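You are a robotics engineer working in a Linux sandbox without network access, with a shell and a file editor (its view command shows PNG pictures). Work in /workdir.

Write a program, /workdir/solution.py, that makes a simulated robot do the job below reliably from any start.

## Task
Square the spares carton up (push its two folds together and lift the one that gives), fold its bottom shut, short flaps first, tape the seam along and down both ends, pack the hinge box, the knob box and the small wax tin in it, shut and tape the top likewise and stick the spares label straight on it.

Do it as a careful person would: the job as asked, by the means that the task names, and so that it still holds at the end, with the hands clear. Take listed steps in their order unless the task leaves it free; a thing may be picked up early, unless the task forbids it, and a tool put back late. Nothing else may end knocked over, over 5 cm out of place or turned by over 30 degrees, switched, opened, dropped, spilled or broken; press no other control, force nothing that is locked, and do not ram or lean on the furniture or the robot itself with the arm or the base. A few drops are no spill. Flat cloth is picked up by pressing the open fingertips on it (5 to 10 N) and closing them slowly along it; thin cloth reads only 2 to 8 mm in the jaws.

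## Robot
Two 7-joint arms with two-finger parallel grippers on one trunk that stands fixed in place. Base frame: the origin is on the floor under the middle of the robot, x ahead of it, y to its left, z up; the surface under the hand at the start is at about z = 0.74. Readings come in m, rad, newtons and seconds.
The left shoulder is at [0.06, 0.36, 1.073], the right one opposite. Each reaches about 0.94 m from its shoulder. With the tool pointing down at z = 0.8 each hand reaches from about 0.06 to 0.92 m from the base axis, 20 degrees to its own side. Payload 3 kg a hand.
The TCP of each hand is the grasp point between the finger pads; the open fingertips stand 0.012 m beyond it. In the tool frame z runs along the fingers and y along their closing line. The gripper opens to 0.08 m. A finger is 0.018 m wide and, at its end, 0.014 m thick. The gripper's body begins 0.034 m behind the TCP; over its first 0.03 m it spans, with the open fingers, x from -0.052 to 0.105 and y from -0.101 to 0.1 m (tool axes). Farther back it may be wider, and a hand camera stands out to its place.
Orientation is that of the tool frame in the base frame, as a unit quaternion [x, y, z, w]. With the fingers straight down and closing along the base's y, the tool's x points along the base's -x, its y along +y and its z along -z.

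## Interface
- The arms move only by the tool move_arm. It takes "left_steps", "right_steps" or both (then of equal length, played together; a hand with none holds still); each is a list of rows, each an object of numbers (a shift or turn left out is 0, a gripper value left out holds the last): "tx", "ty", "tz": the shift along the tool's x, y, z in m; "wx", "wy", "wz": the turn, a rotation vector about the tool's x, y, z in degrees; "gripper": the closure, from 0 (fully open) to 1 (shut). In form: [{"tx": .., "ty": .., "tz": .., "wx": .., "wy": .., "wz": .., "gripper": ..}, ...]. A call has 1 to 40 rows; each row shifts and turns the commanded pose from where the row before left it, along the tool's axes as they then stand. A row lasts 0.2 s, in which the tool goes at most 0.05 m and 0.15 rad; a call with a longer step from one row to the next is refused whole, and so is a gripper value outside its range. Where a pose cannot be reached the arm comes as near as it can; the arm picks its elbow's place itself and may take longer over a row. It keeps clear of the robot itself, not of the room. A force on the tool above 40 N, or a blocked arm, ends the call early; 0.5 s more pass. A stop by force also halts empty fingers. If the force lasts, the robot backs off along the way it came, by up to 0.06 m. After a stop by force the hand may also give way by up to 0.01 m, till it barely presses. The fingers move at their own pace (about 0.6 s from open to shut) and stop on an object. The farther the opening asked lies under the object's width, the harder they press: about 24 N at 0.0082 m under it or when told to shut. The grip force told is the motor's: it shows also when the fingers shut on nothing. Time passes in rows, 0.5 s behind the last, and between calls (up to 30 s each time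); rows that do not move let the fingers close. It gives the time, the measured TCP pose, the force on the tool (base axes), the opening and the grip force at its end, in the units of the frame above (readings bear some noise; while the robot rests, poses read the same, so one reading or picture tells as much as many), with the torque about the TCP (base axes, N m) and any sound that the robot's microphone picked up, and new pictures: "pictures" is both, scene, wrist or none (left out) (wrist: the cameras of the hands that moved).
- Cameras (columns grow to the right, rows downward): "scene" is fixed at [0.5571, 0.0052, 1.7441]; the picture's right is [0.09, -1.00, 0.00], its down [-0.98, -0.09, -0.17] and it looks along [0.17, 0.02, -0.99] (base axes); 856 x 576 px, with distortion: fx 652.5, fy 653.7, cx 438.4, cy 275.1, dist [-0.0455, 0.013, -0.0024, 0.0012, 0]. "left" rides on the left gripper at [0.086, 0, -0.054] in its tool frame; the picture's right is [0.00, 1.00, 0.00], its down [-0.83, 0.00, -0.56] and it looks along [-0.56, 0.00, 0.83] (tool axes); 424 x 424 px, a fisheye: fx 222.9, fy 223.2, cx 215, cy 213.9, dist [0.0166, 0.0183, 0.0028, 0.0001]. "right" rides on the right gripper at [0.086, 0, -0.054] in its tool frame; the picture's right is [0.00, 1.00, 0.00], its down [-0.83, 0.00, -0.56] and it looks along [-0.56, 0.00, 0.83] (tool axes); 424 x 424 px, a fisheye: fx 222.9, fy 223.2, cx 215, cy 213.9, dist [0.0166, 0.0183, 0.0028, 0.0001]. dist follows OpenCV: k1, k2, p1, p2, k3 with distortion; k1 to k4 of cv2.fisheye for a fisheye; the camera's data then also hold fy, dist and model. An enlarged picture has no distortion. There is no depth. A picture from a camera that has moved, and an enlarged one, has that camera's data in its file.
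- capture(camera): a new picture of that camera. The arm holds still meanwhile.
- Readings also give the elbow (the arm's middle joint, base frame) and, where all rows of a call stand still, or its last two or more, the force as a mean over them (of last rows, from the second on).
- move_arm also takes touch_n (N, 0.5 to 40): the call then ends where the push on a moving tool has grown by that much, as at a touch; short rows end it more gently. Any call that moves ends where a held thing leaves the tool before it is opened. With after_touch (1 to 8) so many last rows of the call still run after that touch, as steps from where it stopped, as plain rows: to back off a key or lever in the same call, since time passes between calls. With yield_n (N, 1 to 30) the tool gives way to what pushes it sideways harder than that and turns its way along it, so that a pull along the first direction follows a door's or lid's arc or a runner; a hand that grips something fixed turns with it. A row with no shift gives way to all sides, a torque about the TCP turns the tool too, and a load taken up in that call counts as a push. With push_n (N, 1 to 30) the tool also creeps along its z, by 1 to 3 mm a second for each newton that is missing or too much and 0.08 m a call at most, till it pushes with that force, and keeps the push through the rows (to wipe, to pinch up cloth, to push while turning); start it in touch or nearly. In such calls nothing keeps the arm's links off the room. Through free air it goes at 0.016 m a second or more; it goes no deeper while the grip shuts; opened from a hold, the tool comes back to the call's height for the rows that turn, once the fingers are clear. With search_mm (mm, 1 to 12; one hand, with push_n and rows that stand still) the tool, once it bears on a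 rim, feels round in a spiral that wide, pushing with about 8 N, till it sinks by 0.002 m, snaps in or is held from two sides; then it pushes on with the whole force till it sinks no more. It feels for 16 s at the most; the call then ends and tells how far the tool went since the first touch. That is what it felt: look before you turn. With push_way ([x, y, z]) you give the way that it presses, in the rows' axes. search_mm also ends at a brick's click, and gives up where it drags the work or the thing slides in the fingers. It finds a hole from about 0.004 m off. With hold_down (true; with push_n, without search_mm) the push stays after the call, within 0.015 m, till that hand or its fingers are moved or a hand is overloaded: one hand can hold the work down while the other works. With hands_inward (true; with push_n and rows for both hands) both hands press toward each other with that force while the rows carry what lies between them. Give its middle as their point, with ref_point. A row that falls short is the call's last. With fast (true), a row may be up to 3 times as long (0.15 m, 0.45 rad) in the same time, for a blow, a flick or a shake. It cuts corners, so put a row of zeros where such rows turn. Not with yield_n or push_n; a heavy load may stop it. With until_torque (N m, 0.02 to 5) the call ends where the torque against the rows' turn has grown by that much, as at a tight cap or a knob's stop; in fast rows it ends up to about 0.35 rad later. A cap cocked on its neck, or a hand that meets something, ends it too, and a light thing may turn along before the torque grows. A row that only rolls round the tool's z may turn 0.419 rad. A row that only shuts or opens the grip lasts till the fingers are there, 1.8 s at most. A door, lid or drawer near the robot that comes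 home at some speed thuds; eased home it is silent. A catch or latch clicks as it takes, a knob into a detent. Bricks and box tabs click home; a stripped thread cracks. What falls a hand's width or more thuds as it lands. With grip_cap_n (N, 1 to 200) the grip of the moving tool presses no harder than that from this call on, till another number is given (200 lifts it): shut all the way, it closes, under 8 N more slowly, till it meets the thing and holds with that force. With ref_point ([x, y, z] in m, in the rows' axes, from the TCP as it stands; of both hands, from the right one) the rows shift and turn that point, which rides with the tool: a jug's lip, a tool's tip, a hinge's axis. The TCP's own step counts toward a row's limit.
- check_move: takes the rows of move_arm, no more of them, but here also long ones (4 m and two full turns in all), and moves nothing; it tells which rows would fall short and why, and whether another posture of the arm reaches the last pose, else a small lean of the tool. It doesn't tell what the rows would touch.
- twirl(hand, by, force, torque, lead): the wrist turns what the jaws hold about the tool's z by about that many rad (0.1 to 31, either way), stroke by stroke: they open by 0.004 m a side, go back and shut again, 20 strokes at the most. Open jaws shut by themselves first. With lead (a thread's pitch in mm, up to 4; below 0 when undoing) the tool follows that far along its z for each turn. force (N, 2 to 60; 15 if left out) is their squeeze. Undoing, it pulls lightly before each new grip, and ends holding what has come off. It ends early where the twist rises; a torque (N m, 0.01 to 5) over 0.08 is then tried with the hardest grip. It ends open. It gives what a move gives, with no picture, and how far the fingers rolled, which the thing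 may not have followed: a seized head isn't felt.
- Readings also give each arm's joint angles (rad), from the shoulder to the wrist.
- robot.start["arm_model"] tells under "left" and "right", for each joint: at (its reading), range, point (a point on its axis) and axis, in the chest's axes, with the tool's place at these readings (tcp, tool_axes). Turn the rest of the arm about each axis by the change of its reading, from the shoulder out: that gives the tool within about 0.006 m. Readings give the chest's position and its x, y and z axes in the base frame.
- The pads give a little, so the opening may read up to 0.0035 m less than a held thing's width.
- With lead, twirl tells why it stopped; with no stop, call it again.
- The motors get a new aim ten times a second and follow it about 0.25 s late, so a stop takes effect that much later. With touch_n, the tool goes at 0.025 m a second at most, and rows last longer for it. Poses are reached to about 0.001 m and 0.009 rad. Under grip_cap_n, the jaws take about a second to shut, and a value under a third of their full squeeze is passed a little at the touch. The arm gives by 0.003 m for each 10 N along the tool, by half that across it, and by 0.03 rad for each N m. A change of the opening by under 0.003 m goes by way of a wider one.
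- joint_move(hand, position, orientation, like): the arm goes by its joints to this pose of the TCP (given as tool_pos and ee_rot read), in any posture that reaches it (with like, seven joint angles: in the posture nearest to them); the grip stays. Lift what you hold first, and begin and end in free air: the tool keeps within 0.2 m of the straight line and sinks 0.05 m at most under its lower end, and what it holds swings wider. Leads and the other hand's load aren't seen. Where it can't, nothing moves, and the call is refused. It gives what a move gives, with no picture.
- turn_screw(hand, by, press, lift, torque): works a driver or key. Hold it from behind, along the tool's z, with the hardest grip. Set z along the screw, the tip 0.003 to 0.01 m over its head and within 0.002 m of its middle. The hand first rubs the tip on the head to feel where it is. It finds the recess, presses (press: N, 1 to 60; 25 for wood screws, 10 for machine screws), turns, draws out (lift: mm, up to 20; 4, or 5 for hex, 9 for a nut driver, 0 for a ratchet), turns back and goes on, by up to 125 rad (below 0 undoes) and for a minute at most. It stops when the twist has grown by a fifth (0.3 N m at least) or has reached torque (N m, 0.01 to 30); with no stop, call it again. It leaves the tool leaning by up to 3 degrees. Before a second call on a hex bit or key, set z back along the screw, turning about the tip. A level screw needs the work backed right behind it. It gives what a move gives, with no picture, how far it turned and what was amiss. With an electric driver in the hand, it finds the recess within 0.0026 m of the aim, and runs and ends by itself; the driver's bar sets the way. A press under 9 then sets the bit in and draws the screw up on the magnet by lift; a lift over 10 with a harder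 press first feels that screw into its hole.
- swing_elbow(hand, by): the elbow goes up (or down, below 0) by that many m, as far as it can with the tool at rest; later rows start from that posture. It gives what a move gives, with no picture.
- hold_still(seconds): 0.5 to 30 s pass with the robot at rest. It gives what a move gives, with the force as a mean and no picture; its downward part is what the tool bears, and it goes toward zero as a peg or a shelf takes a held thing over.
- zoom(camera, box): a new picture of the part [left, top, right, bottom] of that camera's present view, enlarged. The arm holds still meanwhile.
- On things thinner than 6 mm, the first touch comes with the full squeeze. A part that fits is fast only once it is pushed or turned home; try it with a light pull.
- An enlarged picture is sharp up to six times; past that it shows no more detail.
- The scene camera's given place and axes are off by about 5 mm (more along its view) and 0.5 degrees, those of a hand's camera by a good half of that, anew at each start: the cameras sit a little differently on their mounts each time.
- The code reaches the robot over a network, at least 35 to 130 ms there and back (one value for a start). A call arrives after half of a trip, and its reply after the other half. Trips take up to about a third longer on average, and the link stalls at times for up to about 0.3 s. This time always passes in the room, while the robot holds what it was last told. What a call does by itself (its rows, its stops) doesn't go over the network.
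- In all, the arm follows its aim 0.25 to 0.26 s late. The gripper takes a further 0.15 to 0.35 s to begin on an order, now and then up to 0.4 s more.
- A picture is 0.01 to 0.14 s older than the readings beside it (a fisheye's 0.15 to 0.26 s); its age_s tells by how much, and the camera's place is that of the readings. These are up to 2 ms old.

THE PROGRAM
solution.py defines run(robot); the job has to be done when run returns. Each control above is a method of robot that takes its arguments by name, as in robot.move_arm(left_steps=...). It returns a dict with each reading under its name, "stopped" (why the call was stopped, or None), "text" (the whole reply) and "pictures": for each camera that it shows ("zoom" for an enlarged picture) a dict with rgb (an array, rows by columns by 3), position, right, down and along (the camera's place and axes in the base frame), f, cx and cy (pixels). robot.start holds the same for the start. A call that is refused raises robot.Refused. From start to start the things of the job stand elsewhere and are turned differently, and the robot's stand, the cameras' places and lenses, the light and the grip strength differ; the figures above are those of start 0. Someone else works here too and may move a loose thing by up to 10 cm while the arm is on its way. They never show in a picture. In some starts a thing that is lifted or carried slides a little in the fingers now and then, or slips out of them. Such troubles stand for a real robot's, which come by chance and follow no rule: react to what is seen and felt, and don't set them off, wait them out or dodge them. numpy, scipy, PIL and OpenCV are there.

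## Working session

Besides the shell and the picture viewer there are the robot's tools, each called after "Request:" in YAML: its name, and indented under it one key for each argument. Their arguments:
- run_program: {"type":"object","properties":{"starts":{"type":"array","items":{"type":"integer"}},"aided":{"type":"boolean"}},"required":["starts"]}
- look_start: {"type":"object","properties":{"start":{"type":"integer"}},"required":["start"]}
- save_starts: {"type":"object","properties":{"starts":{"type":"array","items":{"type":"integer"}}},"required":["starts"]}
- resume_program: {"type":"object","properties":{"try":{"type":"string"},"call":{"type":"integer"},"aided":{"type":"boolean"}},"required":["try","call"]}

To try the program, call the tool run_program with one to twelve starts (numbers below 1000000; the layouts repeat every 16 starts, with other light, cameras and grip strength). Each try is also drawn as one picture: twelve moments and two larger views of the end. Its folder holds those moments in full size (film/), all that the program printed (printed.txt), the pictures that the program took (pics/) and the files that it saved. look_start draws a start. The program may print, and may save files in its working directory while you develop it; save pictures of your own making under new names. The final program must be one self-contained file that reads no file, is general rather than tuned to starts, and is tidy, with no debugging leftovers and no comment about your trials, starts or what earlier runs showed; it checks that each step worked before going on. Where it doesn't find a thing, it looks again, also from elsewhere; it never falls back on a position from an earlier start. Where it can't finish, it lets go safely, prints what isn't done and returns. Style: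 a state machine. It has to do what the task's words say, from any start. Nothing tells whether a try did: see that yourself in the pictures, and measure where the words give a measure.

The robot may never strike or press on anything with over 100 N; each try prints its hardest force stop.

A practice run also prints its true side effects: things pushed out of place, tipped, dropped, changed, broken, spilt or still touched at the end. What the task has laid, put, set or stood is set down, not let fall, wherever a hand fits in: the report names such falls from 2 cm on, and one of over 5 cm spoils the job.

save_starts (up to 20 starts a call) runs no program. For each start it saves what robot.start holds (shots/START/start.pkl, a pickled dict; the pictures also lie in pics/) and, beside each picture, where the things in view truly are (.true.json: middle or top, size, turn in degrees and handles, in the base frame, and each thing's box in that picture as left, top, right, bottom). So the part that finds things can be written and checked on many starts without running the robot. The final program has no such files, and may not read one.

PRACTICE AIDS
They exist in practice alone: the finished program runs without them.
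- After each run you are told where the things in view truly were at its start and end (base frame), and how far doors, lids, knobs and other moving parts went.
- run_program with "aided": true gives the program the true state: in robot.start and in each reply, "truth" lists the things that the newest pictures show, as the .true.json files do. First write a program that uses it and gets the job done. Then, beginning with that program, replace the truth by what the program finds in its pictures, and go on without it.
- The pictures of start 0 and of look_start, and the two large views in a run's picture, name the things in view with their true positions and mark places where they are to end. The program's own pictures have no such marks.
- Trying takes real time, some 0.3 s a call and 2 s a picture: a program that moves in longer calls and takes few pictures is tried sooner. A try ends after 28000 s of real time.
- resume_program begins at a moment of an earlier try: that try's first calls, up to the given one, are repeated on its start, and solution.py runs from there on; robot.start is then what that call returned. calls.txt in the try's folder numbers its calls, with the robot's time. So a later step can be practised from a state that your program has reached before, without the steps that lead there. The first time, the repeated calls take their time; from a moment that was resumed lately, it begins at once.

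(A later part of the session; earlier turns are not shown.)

```bash
cd /workdir; cat src/p2.py
```

```text
# ---------------------------------------------------------------------------------------------- sight

# Each colour has a measure of the logarithms of red, green and blue, about 1 on it and 0 around it, that tells
# it apart in any light, and weights for the plain values, which put its edges in the right place.
COLOURS = {
    "card": (lambda r, g, b: (r - b + 0.3) / 0.75, (1, 0, -1)),
    "shaded card": (lambda r, g, b: (r - b + 0.35) / 0.6 + np.clip(5 - b, 0, 1) / 2, (1, 0, -1)),
    "green": (lambda r, g, b: (g - 0.7 * r - 0.3 * b - 0.3 * np.maximum(r - b, 0)) / 0.35, (-1.5, 1, -0.3)),
    "blue": (lambda r, g, b: (1.5 * b - r / 2 - g - 0.1) / 0.7, (-1, -0.7, 1)),
    "yellow": (lambda r, g, b: np.minimum((g - r / 2 - b / 2) / 0.35, (r - b + 0.2) / 0.8), (0.5, 0.5, -1)),
    "red": (lambda r, g, b: (r / 2 + b / 2 - g) / 0.4, (0.7, -1, 0.3)),
    "white": (lambda r, g, b: (r - np.log(70)) / 0.9 - 2 * np.maximum(np.abs(r - b) - 0.3, 0), (1, 0, 0)),
}


class View:
    """One picture of a hand's camera. `mount` corrects the camera's stated place (a shift and a turn)."""

    def __init__(self, hand, picture, mount, width):
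        self.hand, self.mount, self.picture = hand, mount, picture
        self.position = np.array(picture["position"])
        self.axes = np.column_stack([unit(picture[axis]) for axis in ("right", "down", "along")])
        self.centre = np.array([picture["cx"], picture["cy"]]) - 0.5
        self.rgb = np.asarray(picture["rgb"], np.float32)
        self.gap = picture["f"] * np.arctan(width / 0.22) - 10
        self.maps = {}

    def colour(self, name):
        if name not in self.maps:
            measure, weights = COLOURS[name]
            likeness = np.clip(measure(*np.log(np.moveaxis(self.rgb, 2, 0) + 6)), -0.2, 1.3)
            self.maps[name] = np.dstack([likeness, self.rgb @ weights]).astype(np.float32)
        return self.maps[name]

    def pixels(self, points, mount=None):
        mount = self.mount if mount is None else mount
        rays = (points - self.position) @ self.axes
        x, y, z = np.moveaxis(rays + mount[:3] + np.cross(mount[3:], rays), -1, 0)
        radius = np.hypot(x, y) + 1e-12
        angle = np.arctan2(radius, z)
        scale = angle * np.polyval([*self.picture["dist"][::-1], 1], angle ** 2) / radius
        return self.centre + np.stack([self.picture["f"] * scale * x, self.picture["fy"] * scale * y], -1)

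    def shows(self, pixels):
        """Which pixels lie in the picture and clear of the camera's own hand."""
        right, low = np.moveaxis(pixels - self.centre, -1, 0)
        framed = (np.abs(right) < 203) & (low > -208) & (np.hypot(right, low) < 235)
        return framed & ((low < 48) | ((low < 115) & (np.abs(right) < self.gap)))

    def read(self, colour, pixels):
        """A colour's likeness and its plain weighted value at a grid of pixels."""
        grid = pixels.astype(np.float32)
        values = cv2.remap(self.colour(colour), grid, None, cv2.INTER_LINEAR, borderMode=cv2.BORDER_REPLICATE)
        return np.moveaxis(values, 2, 0)

    def outline(self, solids):
        """Spots along the outline of some convex solids: two corners each and the share of the way between."""
        corners = np.concatenate(solids)
        rays = (corners - self.position) @ axes(corners.mean(0) - self.position, self.axes[:, 0])
        flat = (self.picture["f"] * rays[:, :2] / np.maximum(rays[:, 2:], 0.02)).astype(np.float32)
        ends = np.cumsum([0] + [len(solid) for solid in solids])
        hulls = [low + cv2.convexHull(flat[low:high], returnPoints=False).ravel() for low, high in zip(ends, ends[1:])]
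        first = np.concatenate(hulls)
        second = np.concatenate([np.roll(hull, -1) for hull in hulls])
        sides = flat[second] - flat[first]
        lengths = np.linalg.norm(sides, axis=1) + 1e-6
        outward = np.column_stack([sides[:, 1], -sides[:, 0]]) / lengths[:, None]
        along = np.interp(np.arange(1, lengths.sum(), 3), np.cumsum([0, *lengths]), range(len(first) + 1))
        side, share = along.astype(int), along % 1
        beside = flat[first[side]] + share[:, None] * sides[side] + 2.5 * outward[side]
        beyond = beside @ outward.T - np.sum(flat[first] * outward, 1)
        free = np.maximum.reduceat(beyond, np.cumsum([0] + [len(hull) for hull in hulls[:-1]]), 1).min(1) > 0
        return first[side[free]], second[side[free]], share[free, None]

    def match(self, colour, solids, reach):
        """Looks for the colour's edge within `reach` pixels of each spot of the solids' outline."""
        first, second, share = self.outline(solids)
        corners = np.concatenate(solids)
        spots = corners[first] + share * (corners[second] - corners[first])
        pixels = self.pixels(spots)
        ahead = self.pixels(spots + 0.01 * (corners[second] - corners[first])) - pixels
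        normals = np.column_stack([ahead[:, 1], -ahead[:, 0]]) / (np.linalg.norm(ahead, axis=1)[:, None] + 1e-9)
        offsets = np.arange(-reach - 1, reach + 2)
        lines = self.read(colour, pixels[:, None] + np.arange(-reach - 4, reach + 5)[:, None] * normals[:, None])
        means = (lines[..., :-2] + lines[..., 1:-1] + lines[..., 2:]) / 3
        inside, (drop, steps) = means[0, :, :-4], means[..., :-4] - means[..., 4:]
        merit = (inside > 0.4) * np.clip(drop, 0, 0.5) * np.sqrt(np.maximum(steps, 0))
        peaks = (steps[:, 1:-1] >= steps[:, :-2]) & (steps[:, 1:-1] > steps[:, 2:])
        merit = merit[:, 1:-1] * peaks * np.exp(-0.5 * (offsets[1:-1] / reach) ** 2)
        row, top = np.arange(len(merit)), 1 + np.argmax(merit, 1)
        before, peak, after = (steps[row, top + k] for k in (-1, 0, 1))
        offset = offsets[top] + np.clip((after - before) / (2 * np.maximum(2 * peak - before - after, 1e-3)), -1, 1)
        edges = pixels + offset[:, None] * normals
        shown = self.shows(pixels)
        found = shown & self.shows(edges) & (merit.max(1) > 0) & (drop[row, top] > 0.15) & (peak > 12)
        return Match(first[found], second[found], share[found], edges[found], normals[found], shown.sum(), len(shown))


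@dataclass
class Match:
    """Edges found in a picture for spots on an outline, and how many spots were in sight, of how many."""
    first: np.ndarray
    second: np.ndarray
    share: np.ndarray
    edges: np.ndarray
    normals: np.ndarray
    shown: int
    spots: int

    def misses(self, view, corners, mount):
        spots = corners[self.first] + self.share * (corners[self.second] - corners[self.first])
        return np.sum((view.pixels(spots, mount) - self.edges) * self.normals, 1)


def fit(views, colour, model, guess, spread, reaches=(10, 6, 4, 3), aligning=False):
    """Adjusts the numbers of a model (numbers -> convex solids) till its outline lies on the colour's edges.

    `spread` says how far each number may be from the guess. When aligning, six more numbers for each hand
    follow the model's own: its camera's mount. Returns the numbers and the share of the outline that fits.
    """
    guess, spread = np.array(guess, float), np.array(spread, float)
    own = len(guess) - 12 * aligning

    def misses(numbers):
        corners = np.concatenate(model(numbers[:own]))
        mounts = dict(zip(SIDE, numbers[own:].reshape(-1, 6)))
        return np.concatenate([match.misses(view, corners, mounts.get(view.hand))
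                               for view, match in zip(views, matches)])

    numbers = guess.copy()
    for reach in reaches:
        matches = [view.match(colour, model(numbers[:own]), reach) for view in views]
        miss = misses(numbers)
        slopes = np.column_stack([(misses(numbers + nudge) - miss) * 100 for nudge in np.diag(spread / 100)])
        change = np.zeros(len(guess))
        for scale in reach * np.array([1, 0.5, 0.3, 0.2]):
            weights = 0.3 / (1 + ((miss + slopes @ change) / scale) ** 2) ** 2
            change = -np.linalg.solve(slopes.T * weights @ slopes + np.eye(len(guess)),
                                      slopes.T * weights @ miss + (numbers - guess) / spread)
        numbers += change * spread
    shown = max(sum(match.shown for match in matches), 0.8 * min(match.spots for match in matches), 1)
    return numbers, np.sum(np.abs(misses(numbers)) < 1.5) / shown


def best(fits):
    return max(fits, key=lambda result: result[1])


def block(xs, ys, zs):
    return np.array(list(product(xs, ys, zs)), float)


def drum(x, y, radius, zs):
    return np.array([[x + radius * cos(angle), y + radius * sin(angle), z] for angle in range(0, 360, 15) for z in zs])


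@dataclass(frozen=True, eq=False)
class Thing:
    """Something that lies level, known by the solids in it that have one colour (`in_shade`: if its sides are dark)."""
    name: str
    colour: str
    solids: tuple
    yaws: range
    size: tuple = ()
    in_shade: tuple = ()

    def model(self, place, shaded=False):
        frame = standing(*place)
        return [carry(frame, solid) for solid in (self.in_shade if shaded else self.solids)]

    def gap(self, place, points):
        """How far points lie from the thing's footprint, seen from above."""
        local = (np.asarray(points)[..., :2] - place[:2]) @ rot(Z, place[2])[:2, :2]
        return np.linalg.norm(np.maximum(np.abs(local) - np.array(self.size[:2]) / 2, 0), axis=-1)

    def rim(self, place, length=0.0, width=0.0):
        """Points round the footprint, made longer and wider by so much."""
        spots = block((-0.5, 0, 0.5), (-0.5, 0, 0.5), [0]) * np.add(self.size, (length, width, 0))
        return carry(standing(*place), spots)

    def fit(self, views, place):
        """The place near this one that best fits the views, and how well it fits."""
        return best(fit(views, self.colour, partial(self.model, shaded=shaded), place, [0.02, 0.02, 10, 0.0001], (8, 5, 3, 3))
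                    for shaded in {False, bool(self.in_shade)})

    def search(self, views):
        """The best place (x, y, yaw, z) anywhere on the table, and how well it fits."""
        return best(self.fit(views, place) for view in views for place in self.candidates(view))

    def candidates(self, view):
        """The places where a stencil of the thing best fits the view, spread out as a map of the table."""
        corners = np.concatenate(self.solids)
        radius = np.linalg.norm(corners[:, :2], axis=1).max()
        cell = max(0.003, radius / 35)
        xs, ys = np.meshgrid(np.arange(0.36, 1.15, cell), np.arange(-0.8, 0.8, cell))
        pixels = view.pixels(np.stack([xs, ys, np.full_like(xs, TABLE + corners[:, 2].max())], -1))
        chart = np.where(view.shows(pixels), view.read(self.colour, pixels)[0], np.float32(0.3))
        half = int(radius / cell) + 4
        responses = []
        for yaw in self.yaws:
            stencil = np.zeros((2 * half + 1,) * 2, np.float32)
            for solid in self.solids:
                cells = np.rint((solid @ rot(Z, yaw).T)[:, :2] / cell + half).astype(np.int32)
                cv2.fillConvexPoly(stencil, cv2.convexHull(cells), 1)
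            border = cv2.dilate(stencil, np.ones((5, 5))) - stencil
            responses.append(cv2.filter2D(chart, -1, stencil / stencil.sum() - border / border.sum()))
        response, turned = np.where(xs > 0.5, np.max(responses, 0), -1), np.argmax(responses, 0)
        for _ in range(2):
            top = np.unravel_index(np.argmax(response), response.shape)
            yield np.array([xs[top], ys[top], self.yaws[turned[top]], TABLE])
            response[np.hypot(xs - xs[top], ys - ys[top]) < radius] = -1


def printed_box(name, colour, length, width, height):
    """A small box, known by the coloured patch on its lid."""
    patch = block((-0.4 * length, 0.4 * length), (-0.35 * width, 0.35 * width), [height])
    return Thing(name, colour, (patch,), range(0, 180, 15), (length, width, height))


HINGES = printed_box("hinge box", "green", 0.1, 0.048, 0.03)
KNOBS = printed_box("knob box", "blue", 0.085, 0.052, 0.036)
TIN = Thing("small wax tin", "yellow", (drum(0, 0, 0.028, (0.002, 0.034)),), range(1), (0.056, 0.056, 0.034),
            in_shade=(drum(0, 0, 0.028, [0.033]),))
ITEMS = (HINGES, KNOBS, TIN)
GUN = Thing("tape gun", "red", (block((-0.1535, -0.03), (-0.026, -0.006), (0.018, 0.04)),
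                                drum(0.037, 0.009, 0.037, [0.052])), range(0, 360, 10))
FEEDER_HEIGHT = 0.075
LABEL = Thing("spares label", "white", (block((-0.038, 0.038), (-0.057, 0.057), [FEEDER_HEIGHT]),), range(-170, 0, 10))
FLAT = Thing("flat carton", "card", (block((-0.1285, 0.1285), (0.03, 0.191), (0.004, 0.009)),
                                     block((-0.1315, 0.1315), (-0.191, 0.03), (0.008, 0.0125))),
             range(-60, 61, 6), (0.262, 0.38, 0.0125))

# The opened carton: inside half sizes, board and flaps. Its frame has x along the seam and the front wall at -y.
HALF_LENGTH, HALF_WIDTH, BOARD, FLAP = 0.11, 0.08, 0.0035, 0.08


@dataclass(frozen=True)
class Carton:
    """The opened carton: `lying` on its front wall, standing `inverted` on its top flaps, or `upright`.

    `shear` is the angle at its corners. The flaps that are uppermost (when lying, those toward the robot)
    are at 0 in line with their walls and at 90 when shut; `ends` are the short ones at -x and +x.
    """
    posture: str
    x: float
    y: float
    yaw: float
    shear: float = 90
    front: float = 0
    back: float = 0
    ends: tuple = (0, 0)

    @property
    def frame(self):
        level = standing(self.x, self.y, self.yaw)
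        if self.posture != "lying":
            return level
        return level @ pose([0.131, 0, BOARD + HALF_WIDTH * sin(self.shear)], axes(-X, -Y))

    @property
    def long_hinge(self):
        return 0.103 if self.posture == "upright" else 0.182

    @property
    def short_hinge(self):
        return self.long_hinge - 0.0035

    @property
    def top(self):
        return self.long_hinge + BOARD / 2

    def numbers(self):
        return [self.x, self.y, self.yaw, self.shear, self.front, self.back, *self.ends]

    def adjusted(self, numbers):
        return Carton(self.posture, *numbers[:6], tuple(numbers[6:]))

    def sequels(self):
        """This carton and what the next step, or part of it, may have made of it."""
        if self.posture == "lying":
            return [self, Carton("inverted", self.x + 0.01, self.y + 0.05, self.yaw - 95, self.shear)]
        folded = [replace(self, shear=90, front=front, back=back, ends=(ends, ends))
                  for front, back, ends in ((0, -29, 67), (0, -8, 67), (45, 45, 87), (90, 90, 90))]
        turned = [replace(self, yaw=yaw) for yaw in (0, -45, -90)]
        return [self, *folded, *turned, Carton("upright", self.x, self.y, self.yaw)]

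    def solids(self):
        across = np.array([cos(self.shear), sin(self.shear), 0])
        plates = [(-HALF_WIDTH * across, X, HALF_LENGTH, self.long_hinge, self.front),
                  (HALF_WIDTH * across, -X, HALF_LENGTH, self.long_hinge, self.back),
                  (-HALF_LENGTH * X, -across, HALF_WIDTH, self.short_hinge, self.ends[0]),
                  (HALF_LENGTH * X, across, HALF_WIDTH, self.short_hinge, self.ends[1])]
        solids = []
        for middle, along, half, hinge, fold in plates:
            out = np.cross(along, Z)
            wall = block((-half - 0.002, half + 0.002), (0, BOARD), (self.long_hinge - hinge, hinge))
            flap = block((0.002 - half, half - 0.002), (-BOARD / 2, BOARD / 2), (0, FLAP)) @ rot(X, fold).T
            solids += [middle + solid @ [along, out, Z] for solid in (wall, flap + [0, BOARD / 2, hinge])]
        if self.posture == "upright":
            solids.append(block((-HALF_LENGTH, HALF_LENGTH), (-HALF_WIDTH, HALF_WIDTH), (0, 0.007)))
        frame = self.frame
        return [carry(frame, solid) for solid in solids]

    def fit(self, views):
        """The carton that best fits the views, starting from this one, and how well it fits."""
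        numbers, score = fit(views, "shaded card", lambda numbers: self.adjusted(numbers).solids(), self.numbers(),
                             [0.03, 0.03, 10, 8, 12, 12, 10, 10], (18, 14, 10, 7, 5, 3, 3))
        return self.adjusted(numbers), score
```

```bash
cd /workdir; sed -n 1,400p src/p3.py
```

```text
# ------------------------------------------------------------------------------- hand poses for the work

STATION_X = 0.64
TRAVEL_Z = 1.07
GUN_WEIGHT = 4.1
GUN_ROLLER = np.array([0.141, -0.05, 0.029])
GUN_GRASP = pose([-0.036, -0.016, 0.029], down(0))


def aloft(hand_pose, height=TRAVEL_Z):
    """The same pose, raised to a height from which the hand can travel."""
    return raised(hand_pose, max(height - hand_pose[2, 3], 0))


def on_folds(flat, middle, left_rise, right_rise, squeeze, left_lean, right_lean):
    """Both hands, with their fingers' edges on the folds of a carton whose two lower walls rise in a V."""
    crease = np.array([0, middle, 0.004])
    left = crease + 2 * HALF_LENGTH * np.array([0, cos(left_rise), sin(left_rise)])
    right = crease + 2 * HALF_WIDTH * np.array([0, -cos(right_rise), sin(right_rise)])
    inward = squeeze * unit(right - left)
    return on_fold(flat, 1, left + inward, left_lean), on_fold(flat, -1, right - inward, right_lean)


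def on_fold(flat, side, point, lean):
    return flat @ touching(point, rot(X, -side * lean) @ down(90 * side), across=FINGER_HALF_WIDTH)


def on_short_flap(carton, side, shear, fold, radius, off=0.0):
    """The open hand, leaning outward, with its inner finger on the outside of a short flap."""
    along = -np.array([cos(shear), sin(shear), 0])
    out = side * np.cross(along, Z)
    point = (-side * HALF_LENGTH * X + carton.short_hinge * Z + 0.01 * side * along
             + radius * (cos(fold) * Z - sin(fold) * out) + (BOARD + off) * (cos(fold) * out + sin(fold) * Z))
    rotation = axes(-cos(35) * Z - sin(35) * out, along)
    return carton.frame @ touching(point, rotation, along=-np.sign(rotation[:, 1] @ out) * (OPEN / 2 + FINGER_THICKNESS))


def on_long_flap(carton, side, fold, radius, lean, off=0.0, inside=False):
    """The half open hand, leaning outward, with both fingers on one face of a long flap."""
    out = side * Y
    normal = (-1 if inside else 1) * (cos(fold) * out + sin(fold) * Z)
    point = (HALF_WIDTH * out + carton.long_hinge * Z + radius * (cos(fold) * Z - sin(fold) * out)
             + (off if inside else off + BOARD) * normal)
    rotation = axes(-cos(lean) * Z - sin(lean) * out, out)
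    return carton.frame @ touching(point, rotation, across=-FINGER_HALF_WIDTH * np.sign(rotation[:, 0] @ normal))


def on_front_edge(carton, fold, radius):
    """The fingers' ends on the front flap's free edge: pushed there, the carton does not slide away."""
    point = np.array([0, -HALF_WIDTH, carton.long_hinge]) + rot(X, -fold) @ [0, -0.002, radius]
    return carton.frame @ touching(point, axes(sin(32) * Y - cos(32) * Z, -Y))


def with_gun(carton, x, height, slope, y=0.0):
    """The hand that holds the gun's roller at a point over the seam, the gun sloping down away from the robot."""
    forward, up = cos(slope) * X - sin(slope) * Z, sin(slope) * X + cos(slope) * Z
    rotation = np.column_stack([forward, up, np.cross(forward, up)])
    return carton.frame @ pose([x, y, carton.top + height] - rotation @ GUN_ROLLER, rotation) @ GUN_GRASP


def on_long_walls(carton, height, roll, slope, gap):
    """Both open hands, pointing at each other, with their fingers' ends on the two long walls."""
    reach = HALF_WIDTH + BOARD + gap + FINGER_HALF_WIDTH * abs(sin(slope))
    height += FINGER_HALF_WIDTH * (1 - cos(slope))
    return tuple(carton.frame @ touching([0, side * reach, height],
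                                         rot(Y, roll) @ rot(X, side * slope) @ axes(-side * Y, Z)) for side in (1, -1))


def in_carton(carton, x, height, roll):
    """The hand, which only just fits, inside the carton; a roll swings its fingers toward the near end."""
    return carton.frame @ pose([x - 0.068 * sin(roll), -0.022, height], rot(Y, roll) @ down(-90))


def pinching(frame, x, height, pitch, width=0.0):
    """The hand that slopes down along a frame's x, with the inner edge of its lower fingertip at a point."""
    rotation = axes(cos(pitch) * X - sin(pitch) * Z, -Y)
    return frame @ touching([x, 0, height], rotation, along=-np.sign(rotation[2, 1]) * width / 2)


# -------------------------------------------------------------------------------------------- the job

class Job:
    """The state machine. Each state does one step, checks it and returns the state that follows."""

    TRIES = 4

    def __init__(self, robot):
        self.arms = Arms(robot)
        self.mounts = {hand: np.zeros(6) for hand in SIDE}
        self.places = {}
        self.held = {}
        self.carton = None
        self.station_y = None
        self.unpacked = [KNOBS, HINGES, TIN]
        self.undone = ["square the carton up", "fold the bottom shut", "tape the bottom", "pack the carton",
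                       "fold the top shut", "tape the top", "stick the label on"]

    def run(self):
        state, setbacks = self.survey, Counter()
        while state:
            try:
                state = self.step(state)
            except (Setback, self.arms.robot.Refused) as setback:
                print(f"{state.__name__}: {setback}")
                setbacks[state] += 1
                self.let_go()
                state = self.take_stock if setbacks[state] < self.TRIES else None
        print(f"Not done: {', '.join(self.undone)}." if self.undone else "The carton is packed, shut and labelled.")

    def step(self, state):
        return state()

    def tick_off(self, step):
        if step in self.undone:
            self.undone.remove(step)

    def let_go(self):
        """Takes both hands up out of the work and sets down what they hold."""
        for hand in SIDE:
            try:
                thing, _ = self.held.get(hand, (None, None))
                if thing and self.arms.width(hand) < 0.015:
                    self.forget(hand)
                elif not thing and 0.001 < self.arms.width(hand) < 0.01:
                    self.arms.grip(hand, 0.03)
                self.arms.move(**{hand: aloft(self.arms.at(hand))}, step=0.02)
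                if hand in self.held and thing is GUN:
                    self.put_gun_back()
                elif hand in self.held:
                    self.set_down(hand, self.places[thing])
            except (Setback, self.arms.robot.Refused) as setback:
                print(f"while letting go: {setback}")

    def both(self, pairs, **options):
        """Moves the two hands together through (left, right) pairs of poses."""
        left, right = zip(*pairs)
        return self.arms.move(left, right, **options)

    # Looking.

    def views(self, width=None, **ways):
        """Takes hands to places and a picture from each."""
        self.arms.move(**ways, width=width)
        self.arms.rest(*ways, pictures="wrist")
        pictures = self.arms.reply["pictures"]
        return [View(hand, pictures[hand], self.mounts[hand], self.arms.width(hand)) for hand in ways]

    def table_views(self):
        """Ever new views of the whole table."""
        for x, y, yaw in ((0.72, 0.26, 0), (0.78, 0.42, -25), (0.78, 0.13, 0)):
            yield self.views(**{hand: [aloft(self.arms.at(hand)), gaze([x, y * side, TABLE], yaw * side, 12, 0.47)]
                                for hand, side in SIDE.items()})

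    def locate(self, thing, views):
        """Looks for a thing in some views, first where it was, and notes its place. Returns whether it was seen."""
        place, score = thing.fit(views, self.places[thing]) if thing in self.places else (None, 0)
        if score < 0.65:
            place, score = best([thing.search(views), (place, score)])
        if thing in ITEMS and not self.carton and FLAT in self.places and FLAT.gap(self.places[FLAT], place) == 0:
            place, score = thing.fit(views, [*place[:3], TABLE + FLAT.size[2]])
        if score > 0.45:
            self.places[thing] = place
        return score > 0.45

    def find(self, things):
        """Searches the table for things, from more places if need be. Returns the first views."""
        first = None
        for views in self.table_views():
            first = first or views
            things = [thing for thing in things if not self.locate(thing, views)]
            if not things:
                return first
        raise Setback(f"the {things[0].name} is not to be seen")

    def close_in(self, hand, thing, look_from, width):
        """Looks at a thing from close by till it is seen to lie where the hand is aimed."""
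        for _ in range(4):
            expected = self.places[thing]
            spot = look_from(expected)
            way = [aloft(spot, min(self.arms.at(hand)[2, 3], TRAVEL_Z)), spot]
            if not self.locate(thing, self.views(**{hand: way}, width=width)):
                break
            if np.linalg.norm(self.places[thing][:2] - expected[:2]) < 0.012:
                return self.places[thing]
        raise Setback(f"the {thing.name} is not where it was")

    def inspect(self, *expected):
        """Looks at the opened carton with both cameras and sees whether it is as expected or as it was."""
        guesses = [*expected, *filter(None, [self.carton])]
        middle = [guesses[0].x, guesses[0].y, TABLE + 0.7 * guesses[0].long_hinge]
        for swing in (60, 35):
            views = self.views(**{hand: [aloft(self.arms.at(hand)), gaze(middle, -swing * side, 27, 0.42)]
                                  for hand, side in SIDE.items()})
            for hand in SIDE:
                self.arms.lift_elbow(hand)
            carton, score = best(guess.fit(views) for guess in guesses)
            for guess, x, y in product(guesses[:2], (0, -0.06, 0.06), (0, -0.06, 0.06)):
                if score < 0.65:
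                    carton, score = best([(carton, score), replace(guess, x=guess.x + x, y=guess.y + y).fit(views)])
            moved = (replace(guess, x=carton.x, y=carton.y, yaw=carton.yaw) for guess in guesses)
            carton, score = best([(carton, score), *(guess.fit(views) for guess in moved)])
            if score > 0.5:
                self.carton = carton
                return views
        raise Setback("the carton is not as it should be")

    # Handling loose things.

    def grasp_for(self, hand, item, place, most_lean=35):
        """The most upright grasp of an item that the arm reaches, or None."""
        centre = carry(standing(*place), [0, 0, item.size[2] - 0.004])
        away = heading(centre - self.arms.shoulder(hand))
        yaws = away + np.arange(0, 360, 30) if item is TIN else place[2] + np.array([0, 180])
        others = [other for other in self.unpacked if other is not item]
        for lean in range(0, most_lean + 1, 5):
            options = []
            for yaw in yaws:
                pitch, roll = lean * np.clip(2 * cos(away - yaw), -1, 1), min(lean, 12) * sin(away - yaw)
                grasp = pose(centre + 0.0001 * lean * Z, rot(Z, yaw) @ rot(Y, -pitch) @ rot(X, roll) @ down(0))
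                if pitch <= 20 and self.arms.reaches(hand, grasp, 0.005):
                    fingers = carry(grasp, [[0, -0.045, 0], [0, 0.045, 0]])
                    room = min([0.025] + [other.gap(self.places[other], fingers).min() for other in others])
                    options.append((room - 0.00002 * abs(wrap(yaw - away + 60 * SIDE[hand])), grasp))
            if options:
                return max(options, key=lambda option: option[0])[1]
        return None

    def pick_up(self, hand, thing, grasp_at, width):
        """Grasps a thing that is `width` wide and lifts it a little; `grasp_at` gives the grasp for its place."""
        def grasp_or_stop(place):
            if (grasp := grasp_at(place)) is None:
                raise Setback(f"the {thing.name} is out of reach")
            return grasp

        place = self.close_in(hand, thing, lambda place: backed(grasp_or_stop(place), 0.12), OPEN)
        grasp = grasp_or_stop(place)
        self.arms.move(**{hand: backed(grasp, 0.035)}, step=0.025, width=width + 0.022)
        if self.arms.move(**{hand: grasp}, step=0.01, touch_n=8):
            raise Setback(f"the fingers came down on something by the {thing.name}")
        if abs(self.arms.grip(hand, 0) - width) > 0.005:
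            self.arms.grip(hand, OPEN)
            raise Setback(f"the fingers missed the {thing.name}")
        self.held[hand] = thing, np.linalg.inv(standing(*place)) @ self.arms.at(hand)
        self.arms.load[hand] = GUN_WEIGHT if thing is GUN else 1.3
        self.arms.move(**{hand: raised(grasp, 0.06)}, step=0.012)
        if self.arms.width(hand) < width - 0.006:
            raise Setback(f"the {thing.name} slipped out")

    def forget(self, hand):
        self.held.pop(hand, None)
        self.arms.load[hand] = 0.0

    def release(self, hand):
        """Opens the fingers just enough to leave what they hold."""
        self.forget(hand)
        self.arms.grip(hand, self.arms.width(hand) + 0.016)

    def set_down(self, hand, place):
        thing, grasp = self.held[hand]
        target = standing(*place) @ grasp
        self.arms.move(**{hand: [aloft(target, self.arms.at(hand)[2, 3]), raised(target, 0.025)]}, step=0.03, turn=0.1)
        self.arms.move(**{hand: raised(target, -0.006)}, touch_n=1.5 + self.arms.load[hand] * 0.6)
        self.release(hand)
        self.places[thing] = place
        self.arms.move(**{hand: backed(self.arms.at(hand), 0.09)}, step=0.025)

    def room_at(self, item, place):
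        """How far an item at a place, with fingers at its sides, would be from the other things."""
        rim = np.concatenate([item.rim(place), item.rim(place, -item.size[0], 0.04)])
        others = [(other, self.places[other]) for other in (*self.unpacked, FLAT) if other is not item]
        return min(other.gap(where, rim).min() for other, where in others)

    def is_parked(self, item, place):
        """Whether an item is out of the way of the work and can be picked from straight above."""
        return (item.rim(place)[:, 1].min() > self.station_y + 0.24
                and FLAT.gap(self.places[FLAT], item.rim(place)).min() > 0.025
                and self.grasp_for("left", item, place, 5) is not None)

    def parking_place(self, item):
        """The roomiest place to the left of the work for the item that the left hand holds."""
        now, shoulder = self.places[item], self.arms.shoulder("left")
        options = []
        for x, y, turn in product(np.arange(0.57, 0.83, 0.025), np.arange(0.28, 0.46, 0.025), (0, 40, -40)):
            y += self.station_y
            place = np.array([x, y, now[2] + turn + heading([x, y] - shoulder[:2]) - heading(now[:2] - shoulder[:2]), TABLE])
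            rim = item.rim(place)
            if rim[:, 0].min() > 0.53 and self.station_y + 0.25 < rim[:, 1].min() and rim[:, 1].max() < self.station_y + 0.49:
                cost = 0.02 * np.linalg.norm(place[:2] - now[:2]) + 0.00005 * abs(turn)
                options.append((cost - min(self.room_at(item, place), 0.045), place))
        for _, place in sorted(options, key=lambda option: option[0]):
            if (self.arms.reaches("left", standing(*place) @ self.held["left"][1], 0.01) and self.is_parked(item, place)
                    and self.grasp_for("left", item, place + [0.01, 0, 0, 0], 0) is not None):
                return place
        raise Setback(f"there is no room for the {item.name}")

    def pull_nearer(self, item):
        """Slides an item that is too far off to be grasped toward the robot, with the fingertips on its lid."""
        hand = min(SIDE, key=lambda hand: np.linalg.norm(self.places[item][:2] - self.arms.shoulder(hand)[:2]))

        def contact(place):
            away = heading(place[:2] - self.arms.shoulder(hand)[:2])
            for forward, lean in product((0.006, -0.002, -0.01, -0.016), (30, 45)):
                spot = standing(*place[:2], away, place[3]) @ touching(
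                    [forward, 0, item.size[2]], rot(Y, -lean) @ down(180), across=-FINGER_HALF_WIDTH)
                if self.arms.reaches(hand, spot):
                    return spot
            raise Setback(f"the {item.name} is out of reach")

        def merit(shift):
            graspable = self.grasp_for(hand, item, place + 0.8 * shift, 30) is not None
            return graspable, min(self.room_at(item, place + shift), 0.01) - 0.05 * np.linalg.norm(shift)

        place = self.close_in(hand, item, lambda place: backed(contact(place), 0.12), OPEN)
        back = heading(self.arms.shoulder(hand)[:2] - place[:2])
        shift = max((length * np.array([cos(back + swerve), sin(back + swerve), 0, 0])
                     for length in (0.03, 0.045, 0.06, 0.08) for swerve in (0, 30, -30, 55, -55)), key=merit)
        spot = contact(place)
        self.arms.move(**{hand: raised(spot, 0.015)}, step=0.025, width=0)
        self.arms.press(hand, raised(spot, -0.002), 4)
        self.arms.move(**{hand: shifted(self.arms.aim[hand], [*shift[:2], 0])}, step=0.008)
        self.arms.move(**{hand: backed(raised(self.arms.aim[hand], 0.02), 0.06)}, step=0.02)
        self.places[item] = place + shift

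    # The states.

    def survey(self):
        """Finds everything, learns from the flat carton how the cameras sit and chooses where to work."""
        views = self.find([FLAT, GUN, LABEL, *ITEMS])
        x, y = self.places[FLAT][:2]
        for reach, yaw, tilt in ((0.17, 70, -8), (0, -60, 27)):
            views += self.views(**{hand: gaze([x, y + reach * side, TABLE + 0.04], yaw * side, tilt, 0.42)
                                   for hand, side in SIDE.items()})
        numbers, score = fit(views, FLAT.colour, FLAT.model, [*self.places[FLAT], *np.zeros(12)],
                             [0.02, 0.02, 5, 0.0001] + ([0.002] * 3 + [0.004] * 3) * 2, (6, 4, 3, 3), aligning=True)
        if score < 0.55:
            raise Setback("the views of the flat carton do not agree")
        self.places[FLAT] = numbers[:4]
        for hand, mount in zip(SIDE, numbers[4:].reshape(2, 6)):
            self.mounts[hand][:] = mount
        roller = carry(standing(*self.places[GUN]), [[0.141, -0.05, 0], [0.037, 0.008, 0]])[:, 1] + [0.013, 0.054]
        feeder = carry(standing(*self.places[LABEL]), block((-0.06, 0.06), (-0.03, 0.085), [0]))[:, 1]
        self.station_y = max(roller.max() + 0.27, feeder.max() + 0.24, -0.05)
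        return self.clear_space

    def clear_space(self):
        """Brings the things to be packed to the left of the work and within easy reach, the nearest first."""
        waiting = [item for item in ITEMS if not self.is_parked(item, self.places[item])]
        if not waiting:
            return self.place_flat
        item = min(waiting, key=lambda item: self.places[item][0])
        hand = next((hand for hand in SIDE if self.grasp_for(hand, item, self.places[item]) is not None), None)
        self.stand_by(*SIDE)
        if hand is None:
            self.pull_nearer(item)
            return self.clear_space
        self.pick_up(hand, item, lambda place: self.grasp_for(hand, item, place), item.size[1])
        if hand == "left":
            self.set_down(hand, self.parking_place(item))
        else:
            x, y, _ = carry(standing(*self.places[FLAT]), [0, -0.03, 0])
            self.set_down(hand, np.array([x, y, self.places[item][2], TABLE + FLAT.size[2]]))
        return self.clear_space

    def stand_by(self, *hands):
        """Takes hands up and out of the way."""
        self.arms.move(**{hand: [aloft(self.arms.at(hand), TABLE + 0.2),
                                 pose([0.55, self.station_y + 0.33 * SIDE[hand], 1.1], down(-50 * SIDE[hand]))]
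                          for hand in hands})
        for hand in hands:
            self.arms.lift_elbow(hand)

    def look_at_flat(self):
        x, y = self.places[FLAT][:2]
        views = self.views(**{hand: [aloft(self.arms.at(hand), TABLE + 0.2), gaze([x, y + 0.12 * side, TABLE], 0, 8, 0.34)]
                              for hand, side in SIDE.items()})
        for hand in SIDE:
            self.arms.lift_elbow(hand)
        if not self.locate(FLAT, views):
            self.find([FLAT])
        return self.places[FLAT]

    def place_flat(self):
        """Slides the flat carton to the station, square to the robot."""
        target = np.array([STATION_X + 0.005, self.station_y, 0, TABLE])

        def hands(place, height):
            return [standing(*place) @ touching([0, 0.135 * side, top + height], down(60 * side))
                    for side, top in ((1, 0.009), (-1, 0.0125))]

        for _ in range(3):
            place = self.look_at_flat()
            if np.linalg.norm(place[:2] - target[:2]) < 0.012 and abs(place[2]) < 4:
                return self.square_up
            self.both([hands(place, 0.03)], width=0.04)
            self.both([hands(place, -0.003)], step=0.008)
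            self.both([hands(target, -0.003)], step=0.012)
            self.both([hands(target, 0.03)], step=0.02)
            self.places[FLAT] = target
        raise Setback("the flat carton will not slide")
```

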